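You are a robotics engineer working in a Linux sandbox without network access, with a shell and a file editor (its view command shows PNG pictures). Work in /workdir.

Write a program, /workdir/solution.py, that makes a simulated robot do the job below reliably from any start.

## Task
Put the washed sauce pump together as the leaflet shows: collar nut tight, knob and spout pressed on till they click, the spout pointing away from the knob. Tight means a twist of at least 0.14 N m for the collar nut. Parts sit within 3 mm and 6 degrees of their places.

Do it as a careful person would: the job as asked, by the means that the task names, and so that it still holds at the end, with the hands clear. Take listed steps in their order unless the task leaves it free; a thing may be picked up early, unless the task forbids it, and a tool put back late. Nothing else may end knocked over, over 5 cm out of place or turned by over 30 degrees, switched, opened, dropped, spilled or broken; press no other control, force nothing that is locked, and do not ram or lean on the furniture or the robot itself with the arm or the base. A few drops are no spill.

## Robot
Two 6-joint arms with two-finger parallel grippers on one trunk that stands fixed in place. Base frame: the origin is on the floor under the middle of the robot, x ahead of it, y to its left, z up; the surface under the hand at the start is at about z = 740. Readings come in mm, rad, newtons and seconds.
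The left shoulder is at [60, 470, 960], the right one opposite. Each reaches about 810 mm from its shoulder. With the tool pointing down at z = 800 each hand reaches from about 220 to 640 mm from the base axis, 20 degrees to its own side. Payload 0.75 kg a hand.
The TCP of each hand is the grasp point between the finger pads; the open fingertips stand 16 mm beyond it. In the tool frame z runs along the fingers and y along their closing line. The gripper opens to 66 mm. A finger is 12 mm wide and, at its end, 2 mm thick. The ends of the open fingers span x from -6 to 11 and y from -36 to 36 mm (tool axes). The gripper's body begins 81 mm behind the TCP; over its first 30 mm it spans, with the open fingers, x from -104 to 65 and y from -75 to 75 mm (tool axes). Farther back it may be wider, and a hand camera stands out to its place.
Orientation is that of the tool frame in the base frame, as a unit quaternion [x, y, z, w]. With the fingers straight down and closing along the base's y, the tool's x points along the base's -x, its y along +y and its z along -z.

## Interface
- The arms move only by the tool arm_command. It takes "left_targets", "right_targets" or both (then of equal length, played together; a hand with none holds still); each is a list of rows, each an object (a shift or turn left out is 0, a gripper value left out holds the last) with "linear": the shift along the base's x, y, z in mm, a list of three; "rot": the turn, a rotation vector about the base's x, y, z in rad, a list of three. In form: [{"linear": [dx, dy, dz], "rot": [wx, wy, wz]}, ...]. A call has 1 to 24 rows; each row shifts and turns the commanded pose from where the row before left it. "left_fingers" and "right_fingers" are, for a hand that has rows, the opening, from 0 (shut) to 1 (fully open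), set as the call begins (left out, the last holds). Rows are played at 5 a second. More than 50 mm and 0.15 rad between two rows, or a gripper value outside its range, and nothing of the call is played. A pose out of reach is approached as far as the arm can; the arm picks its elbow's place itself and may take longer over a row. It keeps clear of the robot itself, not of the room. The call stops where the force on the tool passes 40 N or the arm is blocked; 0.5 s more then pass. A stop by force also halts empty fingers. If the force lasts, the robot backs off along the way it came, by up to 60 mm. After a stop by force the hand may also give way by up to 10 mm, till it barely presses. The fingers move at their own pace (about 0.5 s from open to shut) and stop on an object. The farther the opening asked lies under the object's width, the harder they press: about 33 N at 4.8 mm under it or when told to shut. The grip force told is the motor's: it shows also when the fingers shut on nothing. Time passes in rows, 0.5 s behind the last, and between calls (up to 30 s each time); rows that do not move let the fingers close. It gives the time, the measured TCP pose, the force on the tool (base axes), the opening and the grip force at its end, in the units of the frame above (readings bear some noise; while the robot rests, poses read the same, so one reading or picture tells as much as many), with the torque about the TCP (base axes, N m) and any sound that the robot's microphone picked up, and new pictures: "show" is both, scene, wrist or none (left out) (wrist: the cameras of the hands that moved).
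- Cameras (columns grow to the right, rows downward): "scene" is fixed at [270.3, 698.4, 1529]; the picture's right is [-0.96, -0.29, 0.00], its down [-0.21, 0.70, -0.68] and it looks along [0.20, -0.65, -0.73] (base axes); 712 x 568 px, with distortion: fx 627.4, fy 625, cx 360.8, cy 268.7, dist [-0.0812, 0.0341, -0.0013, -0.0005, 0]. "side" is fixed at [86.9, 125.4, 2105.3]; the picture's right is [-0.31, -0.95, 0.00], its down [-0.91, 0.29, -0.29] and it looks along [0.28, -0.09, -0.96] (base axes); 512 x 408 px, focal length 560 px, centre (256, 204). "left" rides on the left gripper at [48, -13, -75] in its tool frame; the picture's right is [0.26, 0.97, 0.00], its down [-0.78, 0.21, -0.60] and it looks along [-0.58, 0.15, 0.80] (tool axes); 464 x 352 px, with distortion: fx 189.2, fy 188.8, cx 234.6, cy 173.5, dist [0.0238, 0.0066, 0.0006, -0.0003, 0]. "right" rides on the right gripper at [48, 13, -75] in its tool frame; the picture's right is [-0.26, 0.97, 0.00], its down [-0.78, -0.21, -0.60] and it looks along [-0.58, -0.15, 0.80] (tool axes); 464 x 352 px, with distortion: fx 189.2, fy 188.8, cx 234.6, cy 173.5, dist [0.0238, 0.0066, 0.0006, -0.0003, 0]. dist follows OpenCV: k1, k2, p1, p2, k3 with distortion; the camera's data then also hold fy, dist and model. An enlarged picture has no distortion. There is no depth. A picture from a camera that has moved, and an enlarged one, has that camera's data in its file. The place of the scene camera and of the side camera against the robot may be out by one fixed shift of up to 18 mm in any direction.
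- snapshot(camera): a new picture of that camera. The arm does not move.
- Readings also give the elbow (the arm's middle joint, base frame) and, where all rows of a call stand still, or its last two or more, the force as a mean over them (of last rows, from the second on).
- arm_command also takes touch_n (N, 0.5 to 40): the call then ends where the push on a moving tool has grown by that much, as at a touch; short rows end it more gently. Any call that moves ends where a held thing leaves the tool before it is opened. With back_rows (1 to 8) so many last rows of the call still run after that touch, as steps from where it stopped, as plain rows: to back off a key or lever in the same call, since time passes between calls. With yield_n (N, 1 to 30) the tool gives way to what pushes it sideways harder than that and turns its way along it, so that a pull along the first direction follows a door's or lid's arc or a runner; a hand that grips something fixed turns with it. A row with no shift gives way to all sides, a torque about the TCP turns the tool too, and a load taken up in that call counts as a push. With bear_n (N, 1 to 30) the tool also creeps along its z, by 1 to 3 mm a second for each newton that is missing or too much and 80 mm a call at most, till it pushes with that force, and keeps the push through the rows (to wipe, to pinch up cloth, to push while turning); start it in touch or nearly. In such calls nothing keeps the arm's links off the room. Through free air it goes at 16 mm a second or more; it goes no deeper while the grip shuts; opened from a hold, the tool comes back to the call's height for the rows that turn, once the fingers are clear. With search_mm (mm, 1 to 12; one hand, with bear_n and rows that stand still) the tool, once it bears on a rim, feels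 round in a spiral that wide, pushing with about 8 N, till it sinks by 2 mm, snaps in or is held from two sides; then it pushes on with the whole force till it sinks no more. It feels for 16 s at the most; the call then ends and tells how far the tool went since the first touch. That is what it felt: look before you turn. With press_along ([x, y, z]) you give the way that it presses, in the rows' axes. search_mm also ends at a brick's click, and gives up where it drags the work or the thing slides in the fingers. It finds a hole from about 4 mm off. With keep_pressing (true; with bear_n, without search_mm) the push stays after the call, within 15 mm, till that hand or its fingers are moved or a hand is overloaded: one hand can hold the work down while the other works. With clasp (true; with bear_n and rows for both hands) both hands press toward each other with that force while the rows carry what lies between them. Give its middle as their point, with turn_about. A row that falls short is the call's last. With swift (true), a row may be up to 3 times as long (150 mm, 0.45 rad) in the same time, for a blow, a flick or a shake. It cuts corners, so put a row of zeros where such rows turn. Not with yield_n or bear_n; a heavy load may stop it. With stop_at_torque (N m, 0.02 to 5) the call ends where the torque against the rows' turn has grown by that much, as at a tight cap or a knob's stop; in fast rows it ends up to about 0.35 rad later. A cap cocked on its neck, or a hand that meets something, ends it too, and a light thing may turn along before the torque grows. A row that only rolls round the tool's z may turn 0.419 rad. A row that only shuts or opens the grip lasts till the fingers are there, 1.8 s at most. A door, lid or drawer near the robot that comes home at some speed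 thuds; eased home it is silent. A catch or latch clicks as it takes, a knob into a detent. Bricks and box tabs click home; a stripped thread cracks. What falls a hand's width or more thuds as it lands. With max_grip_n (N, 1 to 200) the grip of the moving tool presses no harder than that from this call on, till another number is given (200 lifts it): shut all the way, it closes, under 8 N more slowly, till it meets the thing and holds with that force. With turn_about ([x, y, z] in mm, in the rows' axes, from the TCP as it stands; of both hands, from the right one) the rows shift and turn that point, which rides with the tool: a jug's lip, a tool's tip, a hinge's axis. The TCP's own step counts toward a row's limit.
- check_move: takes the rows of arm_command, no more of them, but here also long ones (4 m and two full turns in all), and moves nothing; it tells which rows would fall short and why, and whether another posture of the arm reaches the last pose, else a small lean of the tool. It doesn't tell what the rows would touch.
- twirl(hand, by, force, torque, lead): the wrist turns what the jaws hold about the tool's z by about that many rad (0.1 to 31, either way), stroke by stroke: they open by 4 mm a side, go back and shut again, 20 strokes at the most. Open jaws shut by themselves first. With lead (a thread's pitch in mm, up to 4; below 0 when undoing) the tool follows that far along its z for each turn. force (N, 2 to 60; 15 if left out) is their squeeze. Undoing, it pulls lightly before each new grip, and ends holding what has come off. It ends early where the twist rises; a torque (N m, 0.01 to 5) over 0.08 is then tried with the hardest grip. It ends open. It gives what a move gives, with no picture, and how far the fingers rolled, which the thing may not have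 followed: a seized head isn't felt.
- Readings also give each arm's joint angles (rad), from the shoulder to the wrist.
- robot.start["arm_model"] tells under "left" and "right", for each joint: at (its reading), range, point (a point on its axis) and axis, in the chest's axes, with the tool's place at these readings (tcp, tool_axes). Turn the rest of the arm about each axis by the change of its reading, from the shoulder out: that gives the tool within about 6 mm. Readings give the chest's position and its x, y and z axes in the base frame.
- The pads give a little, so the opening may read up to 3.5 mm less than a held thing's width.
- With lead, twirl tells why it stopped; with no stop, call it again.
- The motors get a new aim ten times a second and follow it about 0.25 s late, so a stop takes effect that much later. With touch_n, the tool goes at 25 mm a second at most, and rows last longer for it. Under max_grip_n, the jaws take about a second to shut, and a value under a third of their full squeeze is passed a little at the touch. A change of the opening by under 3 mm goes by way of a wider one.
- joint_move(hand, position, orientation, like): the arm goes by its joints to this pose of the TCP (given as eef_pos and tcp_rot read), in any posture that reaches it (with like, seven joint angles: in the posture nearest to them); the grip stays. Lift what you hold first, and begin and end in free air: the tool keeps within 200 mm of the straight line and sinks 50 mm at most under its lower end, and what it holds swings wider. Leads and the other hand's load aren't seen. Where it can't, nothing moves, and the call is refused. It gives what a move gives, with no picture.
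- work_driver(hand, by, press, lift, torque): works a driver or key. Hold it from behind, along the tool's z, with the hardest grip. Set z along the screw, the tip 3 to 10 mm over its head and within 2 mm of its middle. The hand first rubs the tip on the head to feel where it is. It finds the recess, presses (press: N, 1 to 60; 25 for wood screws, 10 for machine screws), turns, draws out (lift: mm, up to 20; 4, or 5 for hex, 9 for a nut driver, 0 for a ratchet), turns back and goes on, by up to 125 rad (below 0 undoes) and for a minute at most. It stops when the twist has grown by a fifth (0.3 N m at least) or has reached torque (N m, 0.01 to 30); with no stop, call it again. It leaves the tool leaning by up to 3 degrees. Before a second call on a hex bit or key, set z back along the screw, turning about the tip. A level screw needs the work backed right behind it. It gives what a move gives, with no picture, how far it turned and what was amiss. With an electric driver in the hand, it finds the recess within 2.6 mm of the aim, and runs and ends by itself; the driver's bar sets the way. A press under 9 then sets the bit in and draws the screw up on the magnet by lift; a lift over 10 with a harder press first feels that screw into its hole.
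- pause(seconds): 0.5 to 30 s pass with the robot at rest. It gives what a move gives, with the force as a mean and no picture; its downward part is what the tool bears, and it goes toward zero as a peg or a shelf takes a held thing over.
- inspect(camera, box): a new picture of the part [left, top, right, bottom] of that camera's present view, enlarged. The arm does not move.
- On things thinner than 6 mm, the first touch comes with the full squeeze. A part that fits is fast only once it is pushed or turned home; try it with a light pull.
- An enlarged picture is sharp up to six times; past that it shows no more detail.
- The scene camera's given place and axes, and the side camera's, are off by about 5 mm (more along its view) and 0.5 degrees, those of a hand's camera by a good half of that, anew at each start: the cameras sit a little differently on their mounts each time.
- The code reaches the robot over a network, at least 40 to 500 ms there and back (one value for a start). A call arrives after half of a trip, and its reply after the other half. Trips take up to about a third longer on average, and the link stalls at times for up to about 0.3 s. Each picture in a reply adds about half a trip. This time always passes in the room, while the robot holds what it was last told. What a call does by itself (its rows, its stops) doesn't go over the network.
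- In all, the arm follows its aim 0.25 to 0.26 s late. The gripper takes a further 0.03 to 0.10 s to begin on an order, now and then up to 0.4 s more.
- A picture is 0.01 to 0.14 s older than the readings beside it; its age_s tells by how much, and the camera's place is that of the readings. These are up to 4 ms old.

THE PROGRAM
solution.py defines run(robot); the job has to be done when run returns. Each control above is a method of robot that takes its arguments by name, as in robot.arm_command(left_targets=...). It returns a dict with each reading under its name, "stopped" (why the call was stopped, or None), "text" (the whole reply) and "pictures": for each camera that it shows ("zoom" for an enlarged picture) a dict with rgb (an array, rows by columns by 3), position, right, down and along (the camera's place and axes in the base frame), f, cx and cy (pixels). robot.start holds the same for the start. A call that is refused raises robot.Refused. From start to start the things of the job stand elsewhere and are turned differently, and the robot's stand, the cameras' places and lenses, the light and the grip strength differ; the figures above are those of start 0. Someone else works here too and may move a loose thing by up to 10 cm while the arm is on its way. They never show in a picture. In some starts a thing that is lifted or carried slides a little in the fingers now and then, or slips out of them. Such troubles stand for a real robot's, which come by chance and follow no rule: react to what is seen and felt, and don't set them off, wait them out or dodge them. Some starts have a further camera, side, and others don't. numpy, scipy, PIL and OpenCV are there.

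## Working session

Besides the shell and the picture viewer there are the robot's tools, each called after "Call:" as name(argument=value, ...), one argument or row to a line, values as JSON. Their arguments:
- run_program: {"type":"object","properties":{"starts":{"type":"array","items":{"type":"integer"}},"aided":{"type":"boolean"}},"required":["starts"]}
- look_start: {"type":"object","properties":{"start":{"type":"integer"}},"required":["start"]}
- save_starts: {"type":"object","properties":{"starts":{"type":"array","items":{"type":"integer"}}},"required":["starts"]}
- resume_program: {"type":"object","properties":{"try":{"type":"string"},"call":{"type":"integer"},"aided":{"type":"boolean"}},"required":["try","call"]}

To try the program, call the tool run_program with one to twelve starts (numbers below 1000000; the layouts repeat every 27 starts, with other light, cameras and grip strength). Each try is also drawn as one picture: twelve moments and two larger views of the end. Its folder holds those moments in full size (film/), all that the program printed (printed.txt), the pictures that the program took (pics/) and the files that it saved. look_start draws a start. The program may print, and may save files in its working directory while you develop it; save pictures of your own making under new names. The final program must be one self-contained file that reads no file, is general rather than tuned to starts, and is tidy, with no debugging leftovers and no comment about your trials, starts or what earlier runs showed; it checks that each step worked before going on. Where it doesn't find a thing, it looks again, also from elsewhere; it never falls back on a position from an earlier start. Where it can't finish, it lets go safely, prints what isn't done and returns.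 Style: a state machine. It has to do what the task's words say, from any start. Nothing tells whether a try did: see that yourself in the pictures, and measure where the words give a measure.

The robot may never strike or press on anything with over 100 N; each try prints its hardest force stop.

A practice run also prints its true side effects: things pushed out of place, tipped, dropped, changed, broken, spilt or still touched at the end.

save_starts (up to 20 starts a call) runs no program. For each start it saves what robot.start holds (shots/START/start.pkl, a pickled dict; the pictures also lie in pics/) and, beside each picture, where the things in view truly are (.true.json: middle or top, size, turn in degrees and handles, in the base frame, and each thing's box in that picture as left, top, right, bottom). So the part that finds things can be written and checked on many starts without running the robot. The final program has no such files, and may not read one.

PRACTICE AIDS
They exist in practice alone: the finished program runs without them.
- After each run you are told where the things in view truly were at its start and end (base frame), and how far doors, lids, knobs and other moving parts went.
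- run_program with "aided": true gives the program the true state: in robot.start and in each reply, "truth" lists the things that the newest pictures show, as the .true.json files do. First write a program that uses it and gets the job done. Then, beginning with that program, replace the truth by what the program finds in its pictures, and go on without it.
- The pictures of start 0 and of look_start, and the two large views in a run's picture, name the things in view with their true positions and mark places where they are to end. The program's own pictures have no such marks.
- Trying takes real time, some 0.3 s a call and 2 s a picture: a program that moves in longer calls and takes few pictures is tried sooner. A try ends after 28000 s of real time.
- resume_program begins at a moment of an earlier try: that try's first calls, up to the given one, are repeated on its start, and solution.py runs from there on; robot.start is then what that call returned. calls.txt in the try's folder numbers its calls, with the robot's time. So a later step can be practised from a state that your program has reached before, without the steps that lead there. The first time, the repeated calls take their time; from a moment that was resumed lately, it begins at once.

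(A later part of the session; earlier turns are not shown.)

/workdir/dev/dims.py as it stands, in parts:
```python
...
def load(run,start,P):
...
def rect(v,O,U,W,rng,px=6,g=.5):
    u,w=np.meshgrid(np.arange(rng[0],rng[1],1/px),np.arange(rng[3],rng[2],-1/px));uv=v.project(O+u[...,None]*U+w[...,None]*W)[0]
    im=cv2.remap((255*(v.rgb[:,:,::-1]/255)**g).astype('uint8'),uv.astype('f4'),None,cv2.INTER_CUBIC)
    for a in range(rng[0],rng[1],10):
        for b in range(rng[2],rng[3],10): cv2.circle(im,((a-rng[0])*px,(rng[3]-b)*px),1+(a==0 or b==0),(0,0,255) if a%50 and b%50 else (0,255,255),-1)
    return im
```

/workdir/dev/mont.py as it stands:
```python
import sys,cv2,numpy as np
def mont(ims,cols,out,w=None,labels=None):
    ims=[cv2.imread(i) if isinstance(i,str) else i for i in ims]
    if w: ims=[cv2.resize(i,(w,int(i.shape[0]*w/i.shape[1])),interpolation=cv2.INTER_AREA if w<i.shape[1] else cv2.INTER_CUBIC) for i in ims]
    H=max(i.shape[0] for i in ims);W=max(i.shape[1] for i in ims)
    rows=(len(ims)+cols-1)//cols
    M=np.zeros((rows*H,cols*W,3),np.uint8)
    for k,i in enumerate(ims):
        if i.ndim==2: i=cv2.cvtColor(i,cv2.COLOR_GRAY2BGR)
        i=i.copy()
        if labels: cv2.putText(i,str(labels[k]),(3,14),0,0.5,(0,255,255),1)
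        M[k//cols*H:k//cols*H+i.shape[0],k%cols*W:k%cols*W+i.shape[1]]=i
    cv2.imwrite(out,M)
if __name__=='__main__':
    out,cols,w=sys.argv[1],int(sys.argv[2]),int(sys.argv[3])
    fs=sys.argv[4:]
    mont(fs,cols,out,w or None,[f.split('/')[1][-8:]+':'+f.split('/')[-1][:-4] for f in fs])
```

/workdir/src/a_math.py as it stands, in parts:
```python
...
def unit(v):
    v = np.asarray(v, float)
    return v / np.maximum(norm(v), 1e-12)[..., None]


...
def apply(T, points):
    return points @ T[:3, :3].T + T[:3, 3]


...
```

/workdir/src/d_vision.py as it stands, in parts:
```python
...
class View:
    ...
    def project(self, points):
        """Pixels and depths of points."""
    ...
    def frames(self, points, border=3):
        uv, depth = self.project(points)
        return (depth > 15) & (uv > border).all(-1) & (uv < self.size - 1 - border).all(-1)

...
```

```bash
cd /workdir && cat src/d_vision.py dev/lib.py dev/base.py
```

```text
# ---------------------------------------------------------------- fitting shapes to pictures


class Thing:
    """Something with a pose: a part, a fixture, a piece of the robot or a camera."""

    def __init__(self, shape=None, T=None, margin=0.5):
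        self.shape, self.T, self.margin = shape, T, margin

    @property
    def middle(self):
        return apply(self.T, self.shape.middle)

    def distance(self, points):
        return self.shape.distance(apply(inv(self.T), points))


def told_pose(picture):
    R = np.c_[picture["right"], picture["down"], picture["along"]]
    return pose(Rotation.from_matrix(R).as_matrix(), picture["position"])


class View:
    """One picture, the eye that took it and the things that may stand in its way."""

    def __init__(self, picture, eye, screens=()):
        self.rgb, self.eye, self.screens = np.asarray(picture["rgb"]), eye, list(screens)
        self.f = np.array([picture["f"], picture.get("fy", picture["f"])])
        self.centre = np.array([picture["cx"], picture["cy"]]) - 0.5
        self.lens = picture.get("dist", np.zeros(5))
        self.size = np.array(self.rgb.shape[1::-1])
        self.cache = {}

    def project(self, points):
        """Pixels and depths of points."""
        c = (points - self.eye.T[:3, 3]) @ self.eye.T[:3, :3]
        xy = np.clip(c[..., :2] / np.maximum(c[..., 2:], 1), -3, 3)
        if np.any(self.lens):
            k1, k2, p1, p2, _ = self.lens
            r2 = dot(xy, xy)[..., None]
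            xy = xy * (1 + k1 * r2 + k2 * r2 * r2 + 2 * (xy @ (p2, p1))[..., None]) + r2 * (p2, p1)
        return xy * self.f + self.centre, c[..., 2]

    def frames(self, points, border=3):
        uv, depth = self.project(points)
        return (depth > 15) & (uv > border).all(-1) & (uv < self.size - 1 - border).all(-1)

    def sees(self, points, owner=None, screens=None):
        """Which points are in the picture and not hidden."""
        seen, eye = self.frames(points), self.eye.T[:3, 3]
        others = [s for s in (self.screens if screens is None else screens) if s is not owner]
        for thing in ([owner] if owner else []) + others:
            way, off = unit(points - eye), thing.middle - eye
            near = seen & (norm(np.cross(way, off)) < thing.shape.radius + thing.margin)
            if near.any():
                back = inv(thing.T)
                margin = -0.4 if thing is owner else thing.margin
                seen[near] = ~thing.shape.hides(apply(back, points[near]), apply(back, eye), margin)
        return seen

    def slopes(self, blur):
        """Colour gradients along columns and rows, in units of the picture's grain."""
        if blur not in self.cache:
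            tone = cv2.GaussianBlur(np.log(self.rgb.astype(np.float32) + 25), (0, 0), blur)
            tone = tone @ np.float32([[1, 2, 1], [1, -2, 1], [1, 0, -2]])
            gx, gy = cv2.Scharr(tone, -1, 1, 0) / 32, cv2.Scharr(tone, -1, 0, 1) / 32
            grain = max(np.median(norm(gx[::4, ::4])), 0.008 / blur)
            self.cache[blur] = gx / np.float32(grain), gy / np.float32(grain)
        return self.cache[blur]

    def edges_near(self, uv, normal, reach):
        """Offsets and strengths (0 to 1) of the best few edges along each normal."""
        steps = np.arange(-reach - 1, reach + 2)
        at = (uv[:, None] + steps[None, :, None] * normal[:, None]).astype(np.float32)
        gx, gy = (cv2.remap(g, at, None, cv2.INTER_CUBIC) for g in self.slopes(1.6 if reach > 9 else 1.0))
        nx, ny = normal[:, 0, None, None], normal[:, 1, None, None]
        across, along = norm(gx * nx + gy * ny), norm(gy * nx - gx * ny)
        before, here, after = across[:, :-2], across[:, 1:-1], across[:, 2:]
        clear = np.maximum(here - 1.5 * along[:, 1:-1] - 1.5, 0) * ((here > before) & (here >= after))
        offset = steps[1:-1] + np.clip(0.5 * (after - before) / np.maximum(2 * here - before - after, 1e-6), -1, 1)
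        strength = clear / (clear + 6)
        best = np.argsort(-strength * (1 - 0.5 * abs(offset) / reach), 1)[:, :5]
        return np.take_along_axis(offset, best, 1), np.take_along_axis(strength, best, 1)


class Outline:
    """The edges of one thing that one view should show."""

    def __init__(self, view, thing, most=500):
        self.view, self.thing = view, thing
        shape = thing.shape
        index, border = shape.outline(apply(inv(thing.T), view.eye.T[:3, 3]), most)
        seen = view.sees(apply(thing.T, shape.edge[index]), thing)
        self.points, self.way, self.border = shape.edge[index[seen]], unit(shape.way[index[seen]]), border[seen]

    def pixels(self):
        """Where the edges fall, and their normals there."""
        uv = self.view.project(apply(self.thing.T, self.points))[0]
        way = unit(self.view.project(apply(self.thing.T, self.points + 0.1 * self.way))[0] - uv)
        return uv, way[:, ::-1] * (1, -1)

    def measure(self, reach):
        """Looks for the edges, and works out how a step of the thing or of the eye would move them."""
        view, points = self.view, apply(self.thing.T, self.points)
        self.uv, self.normal = self.pixels()
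        self.offset, self.strength = view.edges_near(self.uv, self.normal, reach)
        self.pull = np.stack([dot(view.project(points + 0.05 * e)[0] - self.uv, self.normal) / 0.05
                              for e in (X, Y, Z)], 1)
        self.levers = {mover: sign * np.c_[self.pull, np.cross(points - mover.T[:3, 3], self.pull)]
                       for mover, sign in ((self.thing, 1), (view.eye, -1))}
        _, cell, crowd = np.unique((self.uv // 12) @ (1, 4096), return_inverse=True, return_counts=True)
        self.trust = np.where(self.border, 1.0, 0.3) / crowd[cell]

    def match(self, moved, width):
        """The offset that each edge asks for, and its weight, once the edges have moved by so much."""
        vote = self.strength * np.exp(-0.5 * ((self.offset - moved[:, None]) / width) ** 2)
        total = vote.sum(1)
        sharp = vote ** 2
        return (sharp * self.offset).sum(1) / (sharp.sum(1) + 1e-30), self.trust * total / (total + 0.15)

    def support(self, within=1.5):
        """For each edge, how plainly (0 to 1) the picture shows it where it should be."""
        offset, strength = self.view.edges_near(*self.pixels(), int(2 * within) + 1)
        return np.minimum(1, 2.5 * (strength * np.exp(-0.5 * (offset / within) ** 2)).max(1))


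def outlines(views, things, most=500):
    found = [Outline(view, thing, most) for view in views for thing in things
             if view.frames(apply(thing.T, thing.shape.edge[::23])).any()]
    return [o for o in found if len(o.points) >= 6]


def fit(views, things, free, reaches=(12, 7, 4, 3), most=500):
    """Moves things and eyes till the outlines lie on the pictures' edges.

    free maps each thing or eye that may move to the information matrix of its present pose.
    Gives the covariance of the steps of them all, in that order.
    """
    slot = {mover: slice(6 * i, 6 * i + 6) for i, mover in enumerate(free)}
    home = {mover: mover.T for mover in free}
    prior = np.zeros((6 * len(free),) * 2)
    for mover, s in slot.items():
        prior[s, s] = free[mover]
    for round_, reach in enumerate(reaches):
        if round_ % 2 == 0:
            lines = outlines(views, things, most)
        for line in lines:
            line.measure(reach)
            line.J = np.zeros((len(line.points), len(prior)))
            for mover, lever in line.levers.items():
                if mover in slot:
                    line.J[:, slot[mover]] = lever
        back = np.concatenate([step_to(mover.T, home[mover]) for mover in free])
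        step = np.zeros(len(prior))
        for width in np.geomspace(0.6 * reach, max(0.2 * reach, 0.8), 6):
            H, g = prior.copy(), prior @ back
            for line in lines:
                target, weight = line.match(line.J @ step, width)
                weighted = line.J.T * (weight / max(0.6, width / 2) ** 2)
                H += weighted @ line.J
                g += weighted @ target
            step = np.linalg.solve(H, g)
        for mover, s in slot.items():
            mover.T = nudge(mover.T, step[s])
    return inv(H)


def support(views, things, within=1.5):
    """The share of the things' outlines that the views bear out."""
    lines = outlines(views, things, 250)
    shown = [line.support(within)[line.border] for line in lines]
    return np.concatenate(shown + [np.zeros(3)]).mean()


def edge_maps(view, cell):
    """For eight directions of the normal, how plainly an edge runs through each cell of the picture."""
    if ("maps", cell) not in view.cache:
        gx, gy = view.slopes(1.0 if cell < 4 else 1.6)
        xx, xy, yy = dot(gx, gx), dot(gx, gy), dot(gy, gy)
        size = np.sqrt(np.hypot(xx - yy, 2 * xy))
        size = np.maximum(size - 0.7 * cv2.blur(size, (7, 7)) - 1, 0)
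        size, way = size / (size + 2), np.arctan2(2 * xy, xx - yy)
        maps = []
        for k in range(8):
            m = size * np.clip(3 * np.cos(way - np.float32(k * np.pi / 4)) - 1.7, 0, 1)
            m = cv2.GaussianBlur(cv2.dilate(m, np.ones((cell + 1, cell + 1))), (0, 0), 0.4 * cell)[::cell, ::cell]
            maps.append(m - 0.7 * cv2.blur(m, (9, 9)))
        view.cache["maps", cell] = np.pad(np.array(maps), ((0, 0), (1, 1), (1, 1)))
    return view.cache["maps", cell]


def edge_score(view, uv, normal, cell):
    maps = edge_maps(view, cell)
    k = np.rint(np.arctan2(normal[..., 1], normal[..., 0]) * 8 / np.pi).astype(int) % 8
    at = np.clip(uv / cell + 1.5, 0, np.array(maps.shape[:0:-1]) - 1).astype(int)
    return maps[k, at[..., 1], at[..., 0]]


def hunt(views, things, mover, steps, cell, keep=4):
    """The few poses, out of the mover's pose nudged by each step, that put most outline on edges."""
    score = np.zeros(len(steps))
    turns, origin = Rotation.from_rotvec(steps[:, 3:]).as_matrix(), mover.T[:3, 3]
    for line in outlines(views, things, 100):
        points = apply(line.thing.T, np.vstack([line.points, line.points + 0.1 * line.way])) - origin
        for part in np.array_split(np.arange(len(steps)), len(steps) // 500 + 1):
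            if mover is line.view.eye:
                moved = (points - steps[part, None, :3]) @ turns[part]
            else:
                moved = points @ turns[part].transpose(0, 2, 1) + steps[part, None, :3]
            uv, ahead = np.split(line.view.project(moved + origin)[0], 2, 1)
            found = edge_score(line.view, uv, (ahead - uv)[..., ::-1] * (1, -1), cell)
            score[part] += found @ np.where(line.border, 1, 0.3) * min(1, np.ptp(uv[0], axis=0).max() / cell / 12)
    best, size = [], steps.std(0) + 1e-9
    for i in np.argsort(-score)[:60]:
        if len(best) < keep and all(norm((steps[i] - steps[j]) / size) > 0.7 for j in best):
            best.append(i)
    return [nudge(mover.T, steps[i]) for i in best]


def scatter(n, mm, degrees):
    """Steps strewn evenly up to these limits; the first is no step."""
    even = (np.outer(np.arange(n), np.sqrt([7, 11, 13, 2, 3, 5])) + 0.5) % 1 * 2 - 1
    return even * np.r_[np.ones(3) * mm, np.ones(3) * degrees * DEG]


def best_fit(views, things, mover, poses, known, reaches=(12, 7, 4, 3)):
    """Fits the mover from each of these poses and keeps the one that the pictures bear out best."""
    results = []
    for mover.T in poses:
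        fit(views, things, {mover: known}, reaches, 250)
        results.append((support(views, things), mover.T))
    share, mover.T = max(results, key=lambda r: r[0])
    return share
import glob,pickle,sys,time,json,os
sys.path.insert(0,'/workdir/dev')
for _f in sorted(glob.glob('/workdir/src/*.py')): exec(compile(open(_f).read(),_f,'exec'))
from mont import mont
np.set_printoptions(precision=2,suppress=True,linewidth=200)
def draw(view,things,scale=1,gain=1.5,crop=False,most=900):
    im=np.clip(view.rgb[:,:,::-1].astype(float)*gain,0,255).astype(np.uint8)
    ls=outlines([view],things,most);o=np.zeros(2)
    if crop and ls:
        uv=np.vstack([l.pixels()[0] for l in ls if crop is True or l.thing is crop] or [np.array([[0,0],view.size])]);c=(uv.min(0)+uv.max(0))/2;h=(uv.max(0)-uv.min(0)).max()/2*1.15+4
        o=c-h;size=(int(scale),int(scale));scale=scale/(2*h)
    else: size=tuple((view.size*scale).astype(int))
    im=cv2.warpAffine(im,np.array([[scale,0,-o[0]*scale],[0,scale,-o[1]*scale]]),size,flags=cv2.INTER_CUBIC)
    for l in ls:
        for p,b in zip(l.pixels()[0],l.border):
            cv2.circle(im,tuple(int(x) for x in (p-o)*scale*16),10,(0,0,255) if b else (255,255,0),-1,cv2.LINE_AA,4)
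    return im
import numpy as np, pickle, os, time
from scipy.spatial.transform import Rotation
np.set_printoptions(precision=2,suppress=True,linewidth=200)
def rot(v): return Rotation.from_rotvec(v).as_matrix()
def rotvec(R): return Rotation.from_matrix(R).as_rotvec()
def pose(R=None,p=(0,0,0)):
    T=np.eye(4); T[:3,3]=p
    if R is not None: T[:3,:3]=R
    return T
def Rx(a): return rot([a,0,0])
def Ry(a): return rot([0,a,0])
def Rz(a): return rot([0,0,a])
DOWN=np.diag([-1.,1,-1])
def tool(p,az,tilt,roll=0):
    return pose(Rz(np.radians(az))@Ry(-np.radians(tilt))@DOWN@Rz(np.radians(roll)),p)
SG={'left':-1,'right':1}
def fk(h,q):
    s=SG[h]; q=np.array(q,float)
    if len(q)==7: q=q[[0,1,3,4,5,6]]
    T=pose(Rz(s*q[0]),[60,-470*s,960])@pose(Ry(q[1]))@pose(Ry(q[2]-np.pi/2),[59.55,0,300])@pose(Rx(s*q[3]),[300,0,0])@pose(Ry(q[4]))@pose(Rx(s*q[5]),[199.75,0,0])@pose(Ry(np.pi/2))
    return T
class Arm:
    def __init__(s,robot,h):
        s.r=robot;s.h=h;s.take(robot.start);s.cmd=s.T.copy()
    def take(s,r):
        s.last=r;h=s.h
        s.T=pose(Rotation.from_quat(r[h+'_tcp_rot']).as_matrix(),r[h+'_eef_pos']);s.q=np.array(r[h+'_joint angles'])[[0,1,3,4,5,6]]
        s.F=np.array(r[h+'_wrist_force']);s.M=np.array(r[h+'_ft_torque']);s.w=r[h+'_gripper_width']
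    def rows(s,rows,**k):
        if 'fingers' in k: k[s.h+'_fingers']=k.pop('fingers')
        for i in range(0,len(rows),24):
            r=s.r.arm_command(**{s.h+'_targets':[{'linear':[float(x) for x in a[:3]],'rot':[float(x) for x in a[3:]]} for a in rows[i:i+24]]},**k)
            for a in rows[i:i+24]:
                s.cmd=pose(rot(a[3:])@s.cmd[:3,:3],s.cmd[:3,3]+a[:3])
            s.take(r)
        return r
    def go(s,T,v=35,w=0.12,still=0,**k):
        d=np.r_[T[:3,3]-s.cmd[:3,3],rotvec(T[:3,:3]@s.cmd[:3,:3].T)]
        n=int(np.ceil(max(np.linalg.norm(d[:3])/v,np.linalg.norm(d[3:])/w,1)))
        return s.rows([d/n]*n+[np.zeros(6)]*still,**k)
    def err(s):
        return np.r_[s.T[:3,3]-s.cmd[:3,3],np.degrees(rotvec(s.T[:3,:3]@s.cmd[:3,:3].T))]
def wrap(a): return (a+np.pi)%(2*np.pi)-np.pi
def ik(h,T,like):
    s=SG[h];W=T[:3,3]-199.75*T[:3,2]-[60,-470*s,960]
    a=np.arctan2(W[1],W[0]);r=np.hypot(W[0],W[1]);D=np.hypot(r,W[2]);L1=np.hypot(59.55,300);L2=300
    if D>600: return None
    up=np.arctan2(r,W[2])-np.arccos((L1*L1+D*D-L2*L2)/(2*L1*D))
    fo=np.arctan2(r,W[2])+np.arccos((L2*L2+D*D-L1*L1)/(2*L2*D))
    q1=up-np.arctan2(59.55,300);q2=fo-q1
    M=(Rz(a)@Ry(fo-np.pi/2)).T@T[:3,:3]@Ry(-np.pi/2)
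    out=[]
    for f in (1,-1):
        q4=f*np.arccos(np.clip(M[0,0],-1,1));q3=np.arctan2(f*M[1,0],-f*M[2,0]);q5=np.arctan2(f*M[0,1],f*M[0,2])
        out.append(np.array([s*a,q1,q2,s*q3,q4,s*q5]))
    return min(out,key=lambda q:np.abs(q-like).sum())
def goq(A,q,step=0.06,**k):
    q0=ik(A.h,A.cmd,A.q);n=int(np.ceil(max(np.abs(q-q0)[:3].sum()/step,np.abs(q-q0).sum()/0.14,1)))
    rows=[];T=A.cmd
    for i in range(1,n+1):
        U=fk(A.h,q0+(q-q0)*i/n);rows.append(np.r_[U[:3,3]-T[:3,3],rotvec(U[:3,:3]@T[:3,:3].T)]);T=U
    return A.rows(rows,**k)
def proj(p,X):
    X=np.atleast_2d(X)-p['position'];z=X@p['along'];x=X@p['right']/z;y=X@p['down']/z
    if 'dist' in p:
        k=p['dist'];r2=x*x+y*y;f=1+k[0]*r2+k[1]*r2*r2;x=x*f;y=y*f
    return np.c_[p['cx']+p['f']*x,p['cy']+p.get('fy',p['f'])*y],z
def zoom(robot,cam,p,X,rad):
    (u,v),z=proj(p,X)[0][0],proj(p,X)[1][0];H,W=p['rgb'].shape[:2]
    hh=max(p['f']*rad/z,H/12);hw=hh*W/H
    if not(0<u<W and 0<v<H): return None
    box=[int(max(0,u-hw)),int(max(0,v-hh)),int(min(W,u+hw+1)),int(min(H,v+hh+1))]
    z=robot.inspect(camera=cam,box=box)['pictures']['zoom'];z['box']=box
    return z
```

```bash
cd /workdir && cat dev/dims.py dev/mont.py; cat solution.py
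```

```text
from lib import *
def arc(c,r,a0,a1,n): return [(c[0]+r*np.cos(a*DEG),c[1]+r*np.sin(a*DEG)) for a in np.linspace(a0,a1,n)]
def tube(ri,ro,z0,z1,c=0.5,ci=None):
    ci=c if ci is None else ci
    return [(ri,z0),(ro,z0),(ro,z1-c),(ro-c,z1),(ri+ci,z1),(ri,z1-ci)]
def slab(r,z0,z1,c): return [(0,z0),(r-c,z0),(r,z0+c),(r,z1-c),(r-c,z1),(0,z1)]
P0=dict(
board=dict(a=140,b=310,c=1.2,sx=-85,sy=-205,so=14,si=8.5,rx=-85,ry=150,ro=17,ri=13.5,rh=7,px=-85,py=207,pr=8,ph=14,br=6,bh=9),
jar=dict(a=50,b=75,r=14,w=4,h=95,c=1,cb=3,sa=19,sb=45,s1=12,u2=4.5,sh=21,sw=7.5,s3=19.5,fl=5),
body=dict(x0=-44,x1=44,w=18,h=12,xb=-24,xo=28,rb=16,ib=13,ro=11,io=8,fr=19.5,f0=91,f1=95,hb=112,ho=112,c=.6,ci=.6,cf=1),
lid=dict(a=76,b=51,r=15,z0=6,z1=9,xb=-24,xo=28,rb=16.7,ro=11.7,tx=72,tw=18,tt=2,h=32),
ball=dict(r=7),
plunger=dict(r=12.5,h=12,c=1,rr=5,hs=84,rt=4,H=94,ct=1,cs=.3),
ring=dict(r=10.7,i=5.6,h=12,c=.4,ci=1),
nut=dict(r=22.2,h=27.5,c=1.2,i=5.6),
knob=dict(r0=15.5,r1=17.3,r2=18,r3=17.3,r4=15.5,h=22),
spout=dict(rs=7.7,hs=16,cs=1,rc=12,hc=32,hc2=34,rc2=9,rp=6,x1=0,z1=62,x2=62,z2=62,x3=72,z3=40,b1=12,b2=10),
finger=dict(y0=0,k=.075,zt=16,t=1,m=.5,ym=27,xf=8.5,xr=-2.5,kf=.19,hf=9,kr=.367,hr=-19,bx=18,bz=-52,br=9.5),
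spring=dict(r=11,w=.8,n=10,h=45),
)
def bend(pts,cuts):
    pts=np.array(pts,float);out=[pts[0]]
    for a,b,c,k in zip(pts,pts[1:],pts[2:],cuts):
        p,q=b+unit(a-b)*k,b+unit(c-b)*k
        out+=[(1-t)**2*p+2*t*(1-t)*b+t*t*q for t in np.linspace(0,1,7)]
    return out+[pts[-1]]
def build(name,d):
    g=type('P',(),d)
    if name=='board': return Shape(Lathe('green',slab(2.5,-12,0,g.c),core=(g.a-2.5,g.b-2.5),pitch=6),Lathe('green',tube(g.si,g.so,0,22),(g.sx,g.sy,0)),Lathe('green',tube(g.ri,g.ro,0,g.rh),(g.rx,g.ry,0)),Lathe('green',slab(g.pr,-1,g.ph,1),(g.px,g.py,0)),
        *[Lathe('green',tube(4,g.br,0,g.bh),(-85,y,0)) for y in(-92,-145)])
    if name=='jar': return Shape(Lathe('cream',[(0,0),(g.r-g.cb,0),(g.r,g.cb),(g.r,g.h-g.c),(g.r-g.c,g.h),(g.r-g.w+g.c,g.h),(g.r-g.w,g.h-g.c),(g.r-g.w,g.fl),(0,g.fl)],core=(g.a-g.r,g.b-g.r)),
        *[Hull('cream',[(s*(a+u),v*b,z)[::1] if k==0 else (v*b,s*(a+u),z) for v in(-1,1) for u,z in((0,g.fl),(0,g.s1),(g.u2,g.sh),(g.sw,g.s3),(g.sw-.1,g.fl))]) for s in(-1,1) for k,(a,b) in enumerate(((g.sa,g.sb),(g.sb,g.sa)))])
    if name=='body': return Shape(Lathe('steel',slab(2,0,g.h,g.cf),((g.x0+g.x1)/2,0,0),((g.x1-g.x0)/2-2,g.w-2)),
        Lathe('steel',[(g.ib,g.h),(g.rb,g.h),(g.rb,g.f0),(g.fr,g.f0),(g.fr,g.f1),(g.rb,g.f1)]+tube(g.ib,g.rb,0,g.hb,g.c,g.ci)[2:],(g.xb,0,0)),Lathe('steel',tube(g.io,g.ro,g.h,g.ho,g.c,g.ci),(g.xo,0,0)))
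    if name=='lid': return Shape(Lathe('steel',[(0,g.z0),(g.r,g.z0),(g.r,g.z1),(0,g.z1)],core=(g.a-g.r,g.b-g.r)),*[box('steel',(s*g.tx-g.tt,-g.tw,g.z1),(s*g.tx+g.tt,g.tw,g.h)) for s in(-1,1)],
        holes=tuple(Lathe('steel',[(0,g.z0),(r,g.z0),(r,g.z1),(0,g.z1)],(x,0,0)) for x,r in((g.xb,g.rb),(g.xo,g.ro))))
    if name=='ball': return Shape(Lathe('red',[(0,7-g.r)]+arc((0,7),g.r,-80,80,17)+[(0,7+g.r)]))
    if name=='plunger': return Shape(Lathe('white',slab(g.r,0,g.h,g.c)),Lathe('steel',[(0,g.h),(g.rr,g.h),(g.rr,g.hs-g.cs),(g.rt,g.hs),(g.rt,g.H-g.ct),(g.rt-g.ct,g.H),(0,g.H)]))
    if name=='ring': return Shape(Lathe('yellow',[(g.i,g.ci),(g.i+g.ci,0),(g.r-g.c,0),(g.r,g.c)]+tube(g.i,g.r,0,g.h,g.c,g.ci)[2:],pitch=2))
    if name=='nut': return Shape(Lathe('black',[(17,0),(g.r,0),(g.r,g.h-g.c),(g.r-g.c,g.h),(g.i,g.h),(g.i,14),(17,14)]))
    if name=='knob': return Shape(Lathe('black',[(0,10),(4.2,10),(4.2,0),(g.r0,0),(g.r1,g.h/4),(g.r2,g.h/2),(g.r3,g.h*.75),(g.r4,g.h),(0,g.h)]))
    if name=='spout': return Shape(Lathe('white',[(0,0),(g.rs-g.cs,0),(g.rs,g.cs),(g.rs,g.hs),(g.rc,g.hs),(g.rc,g.hc),(g.rc2,g.hc2),(0,g.hc2)]),Pipe('white',bend([(0,0,30),(g.x1,0,g.z1),(g.x2,0,g.z2),(g.x3,0,g.z3)],(g.b1,g.b2)),g.rp))
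    if name in('finger','fingerm'):
        m=1 if name=='finger' else -1
        def pl(*xz): return Hull('black',[(x,m*y,z) for x,z in xz for y in(g.y0+g.k*(g.zt-z),min(g.y0+g.t+g.m*(g.zt-z),g.ym))],2)
        return Shape(pl((g.xf,g.zt),(g.xr,g.zt),(g.xf+g.kf*56,-40),(g.hf,-40)),pl((g.xf-3,g.zt-1),(g.xr,g.zt),(g.xr-g.kr*54,-38),(g.xr-g.kr*68,-52),(g.hr,-56),(g.hr+18*.36,-38)),
           pl((g.xf+g.kf*56-1,-40),(g.hf,-40),*arc((g.bx,g.bz),g.br,50,-70,5)),pl((-27,-54),(-20,-62),(-19,-78),(18,-78),(18,-58)))
    if name=='spring':
        t=np.linspace(0,1,300);a=t*2*np.pi*g.n
        return Shape(Lathe('steel',[(g.r-.3,0),(g.r+.3,0),(g.r+.3,g.h),(g.r-.3,g.h)]),drawn=(Pipe('steel',np.c_[g.r*np.cos(a),g.r*np.sin(a),g.w+t*(g.h-2*g.w)],g.w,Z,12),))
def load(run,start,P):
    D=pickle.load(open(f'/workdir/runs/{run}/data.pkl','rb'));th={}
    for f in glob.glob(f'/workdir/shots/{start}/pics/*.true.json'):
        for t in json.load(open(f))['things']: th[t['name'],tuple(t['centre'])]=t
    S={n:build(n,P[n]) for n in P};things=[]
    for t in th.values():
        n=t['name'].split()[-1]
        if n not in S: continue
        T=turn(Z*DEG*(t['yaw'] if n not in('jar','board') else 0));T[:3,3]=t['centre'][:2]+[t['foot_top_z'][0]+12*(n=='board')]
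        x=Thing(S[n],T);x.name=n;x.t=t;things.append(x)
    views=[];eyes={}
    for i,d in enumerate(D):
        if 'box' not in d: eyes[d['cam']]=Thing(None,told_pose(d))
        v=View(d,eyes[d['cam']],things);v.d=d;v.i=i;views.append(v)
    return views,things
from scipy.spatial import cKDTree
def pics(run):
    D=[];last={}
    for f in sorted(glob.glob(f'/workdir/runs/{run}/pics/*.png')):
        d={k:(np.array(v) if isinstance(v,list) else v) for k,v in json.load(open(f[:-3]+'json')).items()};d['rgb']=cv2.imread(f)[:,:,::-1];cam=f[:-4].split('_')[-1];d['n']=int(os.path.basename(f).split('_')[0]);d['tag']=str(d['n'])
        if cam=='zoom': d['box']=1;cam=min(last,key=lambda c:norm(last[c]-d['position']))
        else: last[cam]=d['position']
        d['cam']=cam;D.append(d)
    return D
def ba(sets,P,names,reaches,sig=0.6,fixed=()):
    "sets: list of (views,things,free)"
    keys=[(n,k) for n in names for k in P[n] if (n,k) not in fixed];free={}
    for s in sets: free.update(s[2])
    slot={m:slice(6*i,6*i+6) for i,m in enumerate(free)};n0=6*len(free);N=n0+len(keys);home={m:m.T for m in free}
    prior=np.zeros((N,N))
    for m,s in slot.items(): prior[s,s]=free[m]
    prior[n0:,n0:]=np.eye(len(keys))/sig**2
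    for reach in reaches:
        S={n:build(n,P[n]) for n in names};tr={}
        for n,k in keys:
            e=build(n,dict(P[n],**{k:P[n][k]+1e-4})).edge;tr[n,k]=(cKDTree(e),e)
        lines=[]
        for V,th,_ in sets:
            for t in th:
                if t.name in S: t.shape=S[t.name]
            lines+=outlines(V,th,700)
        for l in lines:
            l.measure(reach);cols=[];J=[]
            if 'box' not in l.view.d: l.trust*=.3
            for m,lv in l.levers.items():
                if m in slot: cols+=list(range(N))[slot[m]];J.append(lv)
            for i,(n,k) in enumerate(keys):
                if n==l.thing.name:
                    dd,j=tr[n,k][0].query(l.points);dp=(tr[n,k][1][j]-l.points)*1e4*(dd<.01)[:,None];cols.append(n0+i);J.append(dot(dp@l.thing.T[:3,:3].T,l.pull)[:,None])
            l.cols=np.array(cols,int);l.J=np.hstack(J) if J else np.zeros((len(l.points),0))
        back=np.concatenate([step_to(m.T,home[m]) for m in free]+[np.zeros(len(keys))]);step=np.zeros(N)
        for width in np.geomspace(.6*reach,max(.2*reach,.8),6):
            H,g=prior.copy(),prior@back
            for l in lines:
                t,w=l.match(l.J@step[l.cols],width);W=l.J.T*(w/max(.6,width/2)**2);H[np.ix_(l.cols,l.cols)]+=W@l.J;g[l.cols]+=W@t
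            step=np.linalg.solve(H,g)
        for m,s in slot.items(): m.T=nudge(m.T,step[s])
        for (n,k),x in zip(keys,step[n0:]): P[n][k]+=x
        for V,_,_ in sets:
            for v in V: v.cache.clear()
    sd=np.sqrt(np.diag(inv(H)))[n0:]
    for V,th,_ in sets:
        for t in th:
            if t.name in names: t.shape=build(t.name,P[t.name])
    for n in names: print(n,' '.join(f"{k}={P[n][k]:.2f}"+('?' if s>.2 else '') for (m,k),s in zip(keys,sd) if m==n))
def rect(v,O,U,W,rng,px=6,g=.5):
    u,w=np.meshgrid(np.arange(rng[0],rng[1],1/px),np.arange(rng[3],rng[2],-1/px));uv=v.project(O+u[...,None]*U+w[...,None]*W)[0]
    im=cv2.remap((255*(v.rgb[:,:,::-1]/255)**g).astype('uint8'),uv.astype('f4'),None,cv2.INTER_CUBIC)
    for a in range(rng[0],rng[1],10):
        for b in range(rng[2],rng[3],10): cv2.circle(im,((a-rng[0])*px,(rng[3]-b)*px),1+(a==0 or b==0),(0,0,255) if a%50 and b%50 else (0,255,255),-1)
    return im
import sys,cv2,numpy as np
def mont(ims,cols,out,w=None,labels=None):
    ims=[cv2.imread(i) if isinstance(i,str) else i for i in ims]
    if w: ims=[cv2.resize(i,(w,int(i.shape[0]*w/i.shape[1])),interpolation=cv2.INTER_AREA if w<i.shape[1] else cv2.INTER_CUBIC) for i in ims]
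    H=max(i.shape[0] for i in ims);W=max(i.shape[1] for i in ims)
    rows=(len(ims)+cols-1)//cols
    M=np.zeros((rows*H,cols*W,3),np.uint8)
    for k,i in enumerate(ims):
        if i.ndim==2: i=cv2.cvtColor(i,cv2.COLOR_GRAY2BGR)
        i=i.copy()
        if labels: cv2.putText(i,str(labels[k]),(3,14),0,0.5,(0,255,255),1)
        M[k//cols*H:k//cols*H+i.shape[0],k%cols*W:k%cols*W+i.shape[1]]=i
    cv2.imwrite(out,M)
if __name__=='__main__':
    out,cols,w=sys.argv[1],int(sys.argv[2]),int(sys.argv[3])
    fs=sys.argv[4:]
    mont(fs,cols,out,w or None,[f.split('/')[1][-8:]+':'+f.split('/')[-1][:-4] for f in fs])
import sys; sys.path.insert(0,'/workdir/dev')
from base import *
def run(robot):
    log=open('log.txt','w')
    def P(*a): print(*a,file=log,flush=True)
    t0=time.time()
    arms={h:Arm(robot,h) for h in SG}
    D=[]
    def keep(tag,cam,p):
        if p is not None: D.append(dict(p,tag=tag,cam=cam,T={h:a.T for h,a in arms.items()},q={h:a.q for h,a in arms.items()},w={h:a.w for h,a in arms.items()}))
    def snap(cam,tag='all'):
        p=robot.snapshot(camera=cam)['pictures'][cam];keep(tag,cam,p);return p
    park=np.array([-0.9,-0.7,2.1,0,1.5,0])
    for A in arms.values():
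        T=fk(A.h,park);t=A.last['t']
        r=robot.joint_move(hand=A.h,position=list(T[:3,3]),orientation=list(Rotation.from_matrix(T[:3,:3]).as_quat()),like=list(np.insert(park,2,0)));A.take(r);A.cmd=T
        P('park',r['t']-t,A.T[:3,3],np.round((A.q-park)*1000))
        A.rows([np.zeros(6)]);P(np.round((A.q-park)*1000))
        for sg in (1,-1):
            goq(A,park-sg*0.06*np.array([1,1,-1,1,1,1]));goq(A,park);P('band',sg,np.round((A.q-park)*1000))
    tr={t['name'].split()[-1]:np.array(t['centre']) for t in robot.start['truth']}
    jar=np.array([525,50,799.]);
    for cam in ('scene','side'):
        p=snap(cam)
        keep('jar',cam,zoom(robot,cam,p,jar,100))
        for dx,dy in ((-120,-200),(30,-220),(-120,0),(-120,200),(30,220)): keep('tile',cam,zoom(robot,cam,p,jar+[dx,dy,-40],130))
    for dy,dz in((-140,70),(-140,-30)): keep('leaf','scene',zoom(robot,'scene',D[0],np.array([793+dz*.8-25,123+dy,873+dz]),60))
    for h,A in arms.items():
        s=SG[h];c=jar
        az=np.degrees(np.arctan2(c[1]+470*s,c[0]-60));u=np.array([np.cos(np.radians(az)),np.sin(np.radians(az)),0])
        for tilt,back,z,roll in ((45,0,930,170),(20,110,920,0),(50,20,900,0)):
            p=c-back*u;p[2]=z
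            q=ik(h,tool(p,az,tilt,roll),A.q)
            if q is None: P('no',tilt);continue
            goq(A,q);P(np.round((A.q-q)*1000));p=snap(h);keep('jar',h,zoom(robot,h,p,c,90));keep('jar',h,zoom(robot,h,p,c-[0,0,40],55))
        goq(A,ik(h,tool([430,-s*60+50,900],az,-5,0),A.q))
        for f in (1,0.5,0.2,0):
            A.rows([np.zeros(6)],fingers=f);p=snap(h,'fingers');P(f,A.w)
            T=A.T;keep('fingers',h,zoom(robot,h,p,T[:3,3],35+f*10))
        if h=='left':
            for roll,f in ((0,0),(0,1),(90,1),(-90,1)):
                goq(A,ik(h,tool([520,50,930],-55,90,roll),A.q),fingers=f);P(A.q)
                snap(h)
                for cam in('side','scene'):
                    p=snap(cam);keep('hand',cam,zoom(robot,cam,p,A.T[:3,3]-70*A.T[:3,2],130))
        goq(A,park,fingers=1)
    pickle.dump(D,open('data.pkl','wb'));P(time.time()-t0)
```

```bash
cd /workdir && python3 dev/mont.py v/a.png 2 712 shots/2/pics/000_scene.png shots/0/pics/000_scene.png shots/4/pics/000_scene.png shots/15/pics/000_scene.png; ls runs/007_start2/pics | head -80 | tr '\n' ' '
```

```text
000_left.json 000_left.png 000_right.json 000_right.png 000_scene.json 000_scene.png 000_side.json 000_side.png 016_scene.json 016_scene.png 017_zoom.json 017_zoom.png 018_zoom.json 018_zoom.png 019_zoom.json 019_zoom.png 020_zoom.json 020_zoom.png 021_zoom.json 021_zoom.png 022_zoom.json 022_zoom.png 023_side.json 023_side.png 024_zoom.json 024_zoom.png 025_zoom.json 025_zoom.png 026_zoom.json 026_zoom.png 027_zoom.json 027_zoom.png 028_zoom.json 028_zoom.png 029_zoom.json 029_zoom.png 030_zoom.json 030_zoom.png 031_zoom.json 031_zoom.png 038_left.json 038_left.png 039_zoom.json 039_zoom.png 040_zoom.json 040_zoom.png 044_left.json 044_left.png 045_zoom.json 045_zoom.png 046_zoom.json 046_zoom.png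 048_left.json 048_left.png 049_zoom.json 049_zoom.png 053_left.json 053_left.png 054_zoom.json 054_zoom.png 056_left.json 056_left.png 057_zoom.json 057_zoom.png 059_left.json 059_left.png 060_zoom.json 060_zoom.png 063_left.json 063_left.png 064_zoom.json 064_zoom.png 068_left.json 068_left.png 069_side.json 069_side.png 070_zoom.json 070_zoom.png 071_scene.json 071_scene.png 
```

View /workdir/v/a.png

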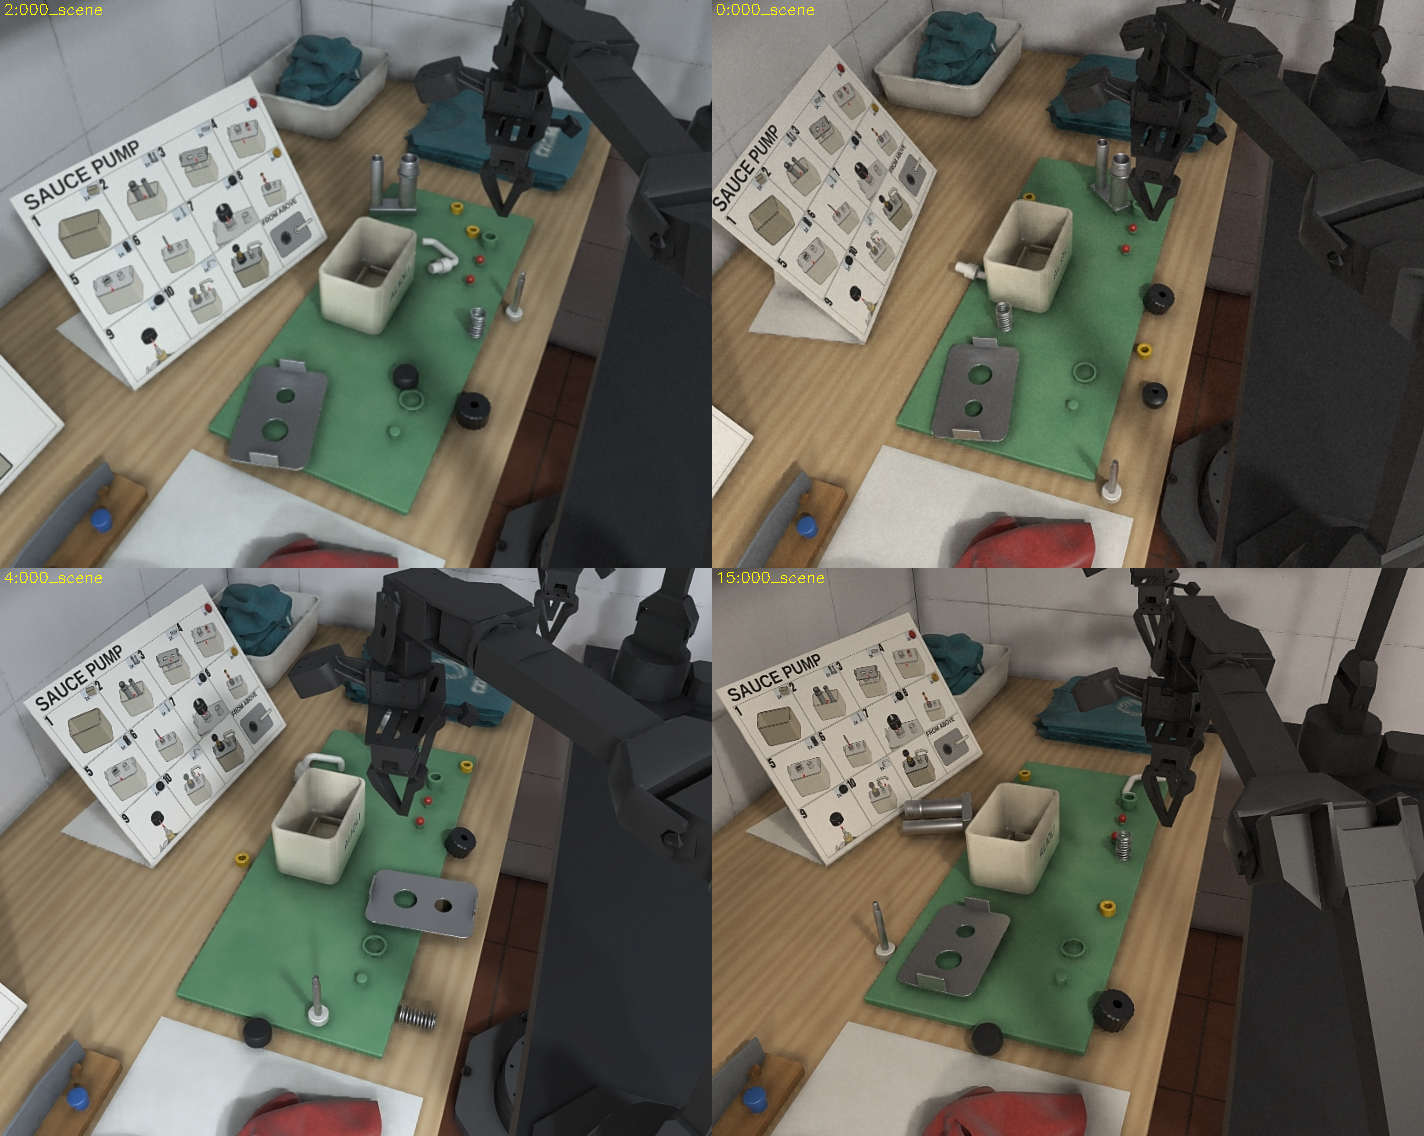

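```bash
cd /workdir && head -12 runs/007_start2/log.txt; python3 - <<'E'
import json,glob,numpy as np
for s in list(range(20))+[27,28,54]:
    th={}
    for f in glob.glob(f'shots/{s}/pics/*.true.json'):
        for t in json.load(open(f))['things']: th[t['name'],tuple(t.get('centre',t.get('top',[0])))]=t
    o=[]
    for (n,c),t in sorted(th.items()):
        n=n.split()[-1]
        if n in('jar','body','lid','spring','plunger','nut','ring','knob','spout'):
            o.append(f"{n[:3]}{'%d,%d'%c[:2] if n=='jar' else ''} {np.hypot(c[0]-60,c[1]-470)/10:.0f}/{np.hypot(c[0]-60,c[1]+470)/10:.0f}")
        if n=='leaflet' and s<6: o.append(str((c,t['size'],t['yaw'],t.get('tilt'))))
    print(s,' '.join(o))
E
```

```text
park 2.9 [ 182.5  622.8 1082.7] [ 5. 11.  0.  0.  6.  3.]
[ 5. 11.  0.  0.  6.  3.]
band 1 [ 6.  2. 15. -5.  1.  5.]
band -1 [6. 9. 3. 2. 3. 5.]
park 12.5 [ 182.1 -622.9 1082.9] [1. 7. 1. 3. 4. 0.]
[1. 5. 3. 0. 3. 0.]
band 1 [ 1.  0. 19. -5.  1.  2.]
band -1 [5. 9. 0. 5. 8. 5.]
[-4.  5. 16. -3. 16. 12.]
[-4. 35.  1.  0.  4. -9.]
[ -4.   7.   1. -10.  15.  10.]
1 66.0
0 nut 49/58 lid 50/89 kno 34/72 rin 42/66 rin 80/63 bod 75/49 plu 27/87 spo 69/76 spr 56/79 jar525,50 63/70
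1 nut 53/80 lid 50/96 kno 37/88 rin 53/54 rin 44/64 bod 82/56 plu 64/87 spo 73/40 spr 47/77 jar525,50 63/70
2 nut 38/71 lid 50/91 kno 45/74 rin 74/47 rin 81/48 bod 83/60 plu 55/52 spo 68/56 spr 51/60 jar525,50 63/70
3 nut 51/64 lid 62/82 kno 44/75 rin 56/71 rin 53/77 bod 90/55 plu 73/50 spo 99/49 spr 58/55 jar575,-100 77/63
4 nut 55/52 lid 45/65 kno 44/95 rin 74/38 rin 68/82 bod 80/49 plu 39/88 spo 80/63 spr 30/80 jar525,50 63/70
5 nut 49/56 lid 59/86 kno 39/72 rin 73/39 rin 42/85 bod 87/57 plu 47/64 spo 81/48 spr 40/90 jar525,0 66/66
6 nut 56/57 lid 58/84 kno 47/59 rin 34/75 rin 66/45 bod 82/58 plu 71/73 spo 75/36 spr 36/87 jar525,0 66/66
7 nut 82/45 lid 58/80 kno 43/78 rin 76/51 rin 75/69 bod 95/50 plu 46/70 spo 85/60 spr 36/72 jar525,-50 70/63
8 nut 66/46 lid 69/84 kno 48/83 rin 53/78 rin 84/54 bod 85/64 plu 49/68 spo 94/56 spr 42/72 jar575,-50 73/66
9 nut 70/46 lid 60/88 kno 39/81 rin 45/84 rin 85/49 bod 92/60 plu 50/80 spo 79/40 spr 43/69 jar575,0 70/70
10 nut 68/81 lid 61/93 kno 31/86 rin 41/90 rin 72/60 bod 86/64 plu 43/83 spo 55/61 spr 39/72 jar525,50 63/70
11 nut 56/51 lid 63/84 kno 48/75 rin 68/40 rin 89/59 bod 99/52 plu 71/51 spo 93/38 spr 51/70 jar525,-100 74/59
12 nut 54/83 lid 67/98 kno 45/82 rin 71/52 rin 73/60 bod 86/59 plu 59/53 spo 76/47 spr 49/67 jar625,50 70/77
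13 nut 82/47 lid 63/74 kno 53/67 rin 63/46 rin 57/57 bod 96/57 plu 58/50 spo 72/35 spr 37/71 jar525,-100 74/59
14 nut 35/74 lid 54/90 kno 31/90 rin 42/64 rin 69/76 bod 49/66 plu 65/82 spo 82/45 spr 57/49 jar525,50 63/70
15 nut 45/62 lid 63/71 kno 49/75 rin 63/50 rin 102/54 bod 94/68 plu 69/79 spo 94/32 spr 74/41 jar525,-150 78/56
16 nut 28/82 lid 53/89 kno 36/84 rin 63/59 rin 84/50 bod 79/65 plu 48/58 spo 62/48 spr 36/73 jar525,50 63/70
17 nut 44/68 lid 53/93 kno 47/76 rin 52/79 rin 68/81 bod 78/63 plu 45/87 spo 72/40 spr 36/71 jar525,50 63/70
18 nut 86/62 lid 61/82 kno 48/65 rin 61/51 rin 53/62 bod 89/44 plu 67/89 spo 90/33 spr 38/75 jar575,-50 73/66
19 nut 71/43 lid 58/93 kno 46/87 rin 82/36 rin 54/71 bod 58/53 plu 76/79 spo 92/57 spr 43/70 jar575,0 70/70
27 nut 49/58 lid 50/89 kno 34/72 rin 42/66 rin 80/63 bod 75/49 plu 27/87 spo 69/76 spr 56/79 jar525,50 63/70
28 nut 53/80 lid 50/96 kno 37/88 rin 53/54 rin 44/64 bod 82/56 plu 64/87 spo 73/40 spr 47/77 jar525,50 63/70
54 nut 49/58 lid 50/89 kno 34/72 rin 42/66 rin 80/63 bod 75/49 plu 27/87 spo 69/76 spr 56/79 jar525,50 63/70
```

View /workdir/start0/pics/000_scene.png

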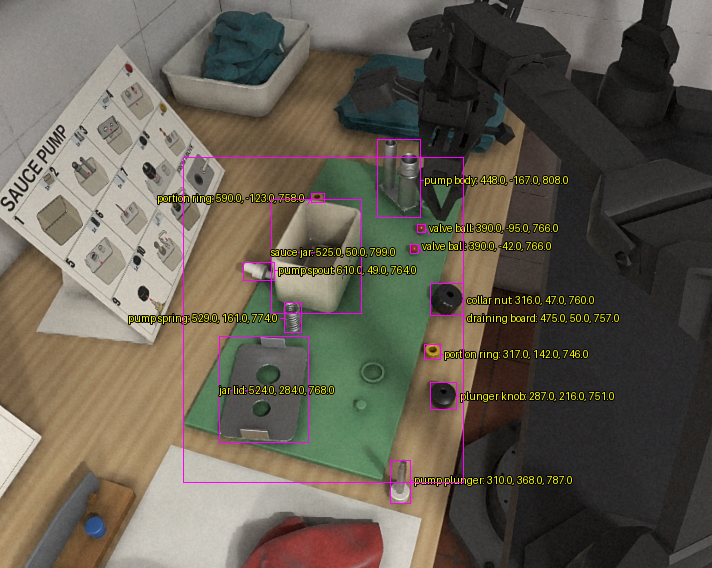

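```bash
cd /workdir && cat > /tmp/t.py <<'E'
import sys; sys.path.insert(0,'/workdir/dev')
from dims import *
SS,P,sets=pickle.load(open('/tmp/s3.pkl','rb'))
ims=[]
for V,th,fr in sets:
    for t in th:
        if t.name=='spring':
            c=[(v.f[0]/v.project(t.middle)[1],v) for v in V if v.frames(apply(t.T,np.array([[0,0,0],[0,0,45.]])),20).all()]
            c.sort(key=lambda x:-x[0])
            for s,v in c[:3]:
                d=unit((t.middle-v.eye.T[:3,3]));U=unit(np.cross(d,Z));print(s,d)
                ims.append(rect(v,t.middle,U,np.cross(U,d),(-20,20,-30,30),8,.8))
mont(ims[:4],4,'v/a.png')
for s in (0,2,4,15,12):
  for t in json.load(open(f'shots/{s}/pics/000_scene.true.json'))['things']:
    if t['name'] in('leaflet',): print(t)
E
python3 /tmp/t.py
```

```text
Traceback (most recent call last):
  File "/tmp/t.py", line 5, in <module>
    for V,th,fr in sets:
        ^^^^^^^
ValueError: not enough values to unpack (expected 3, got 2)
```

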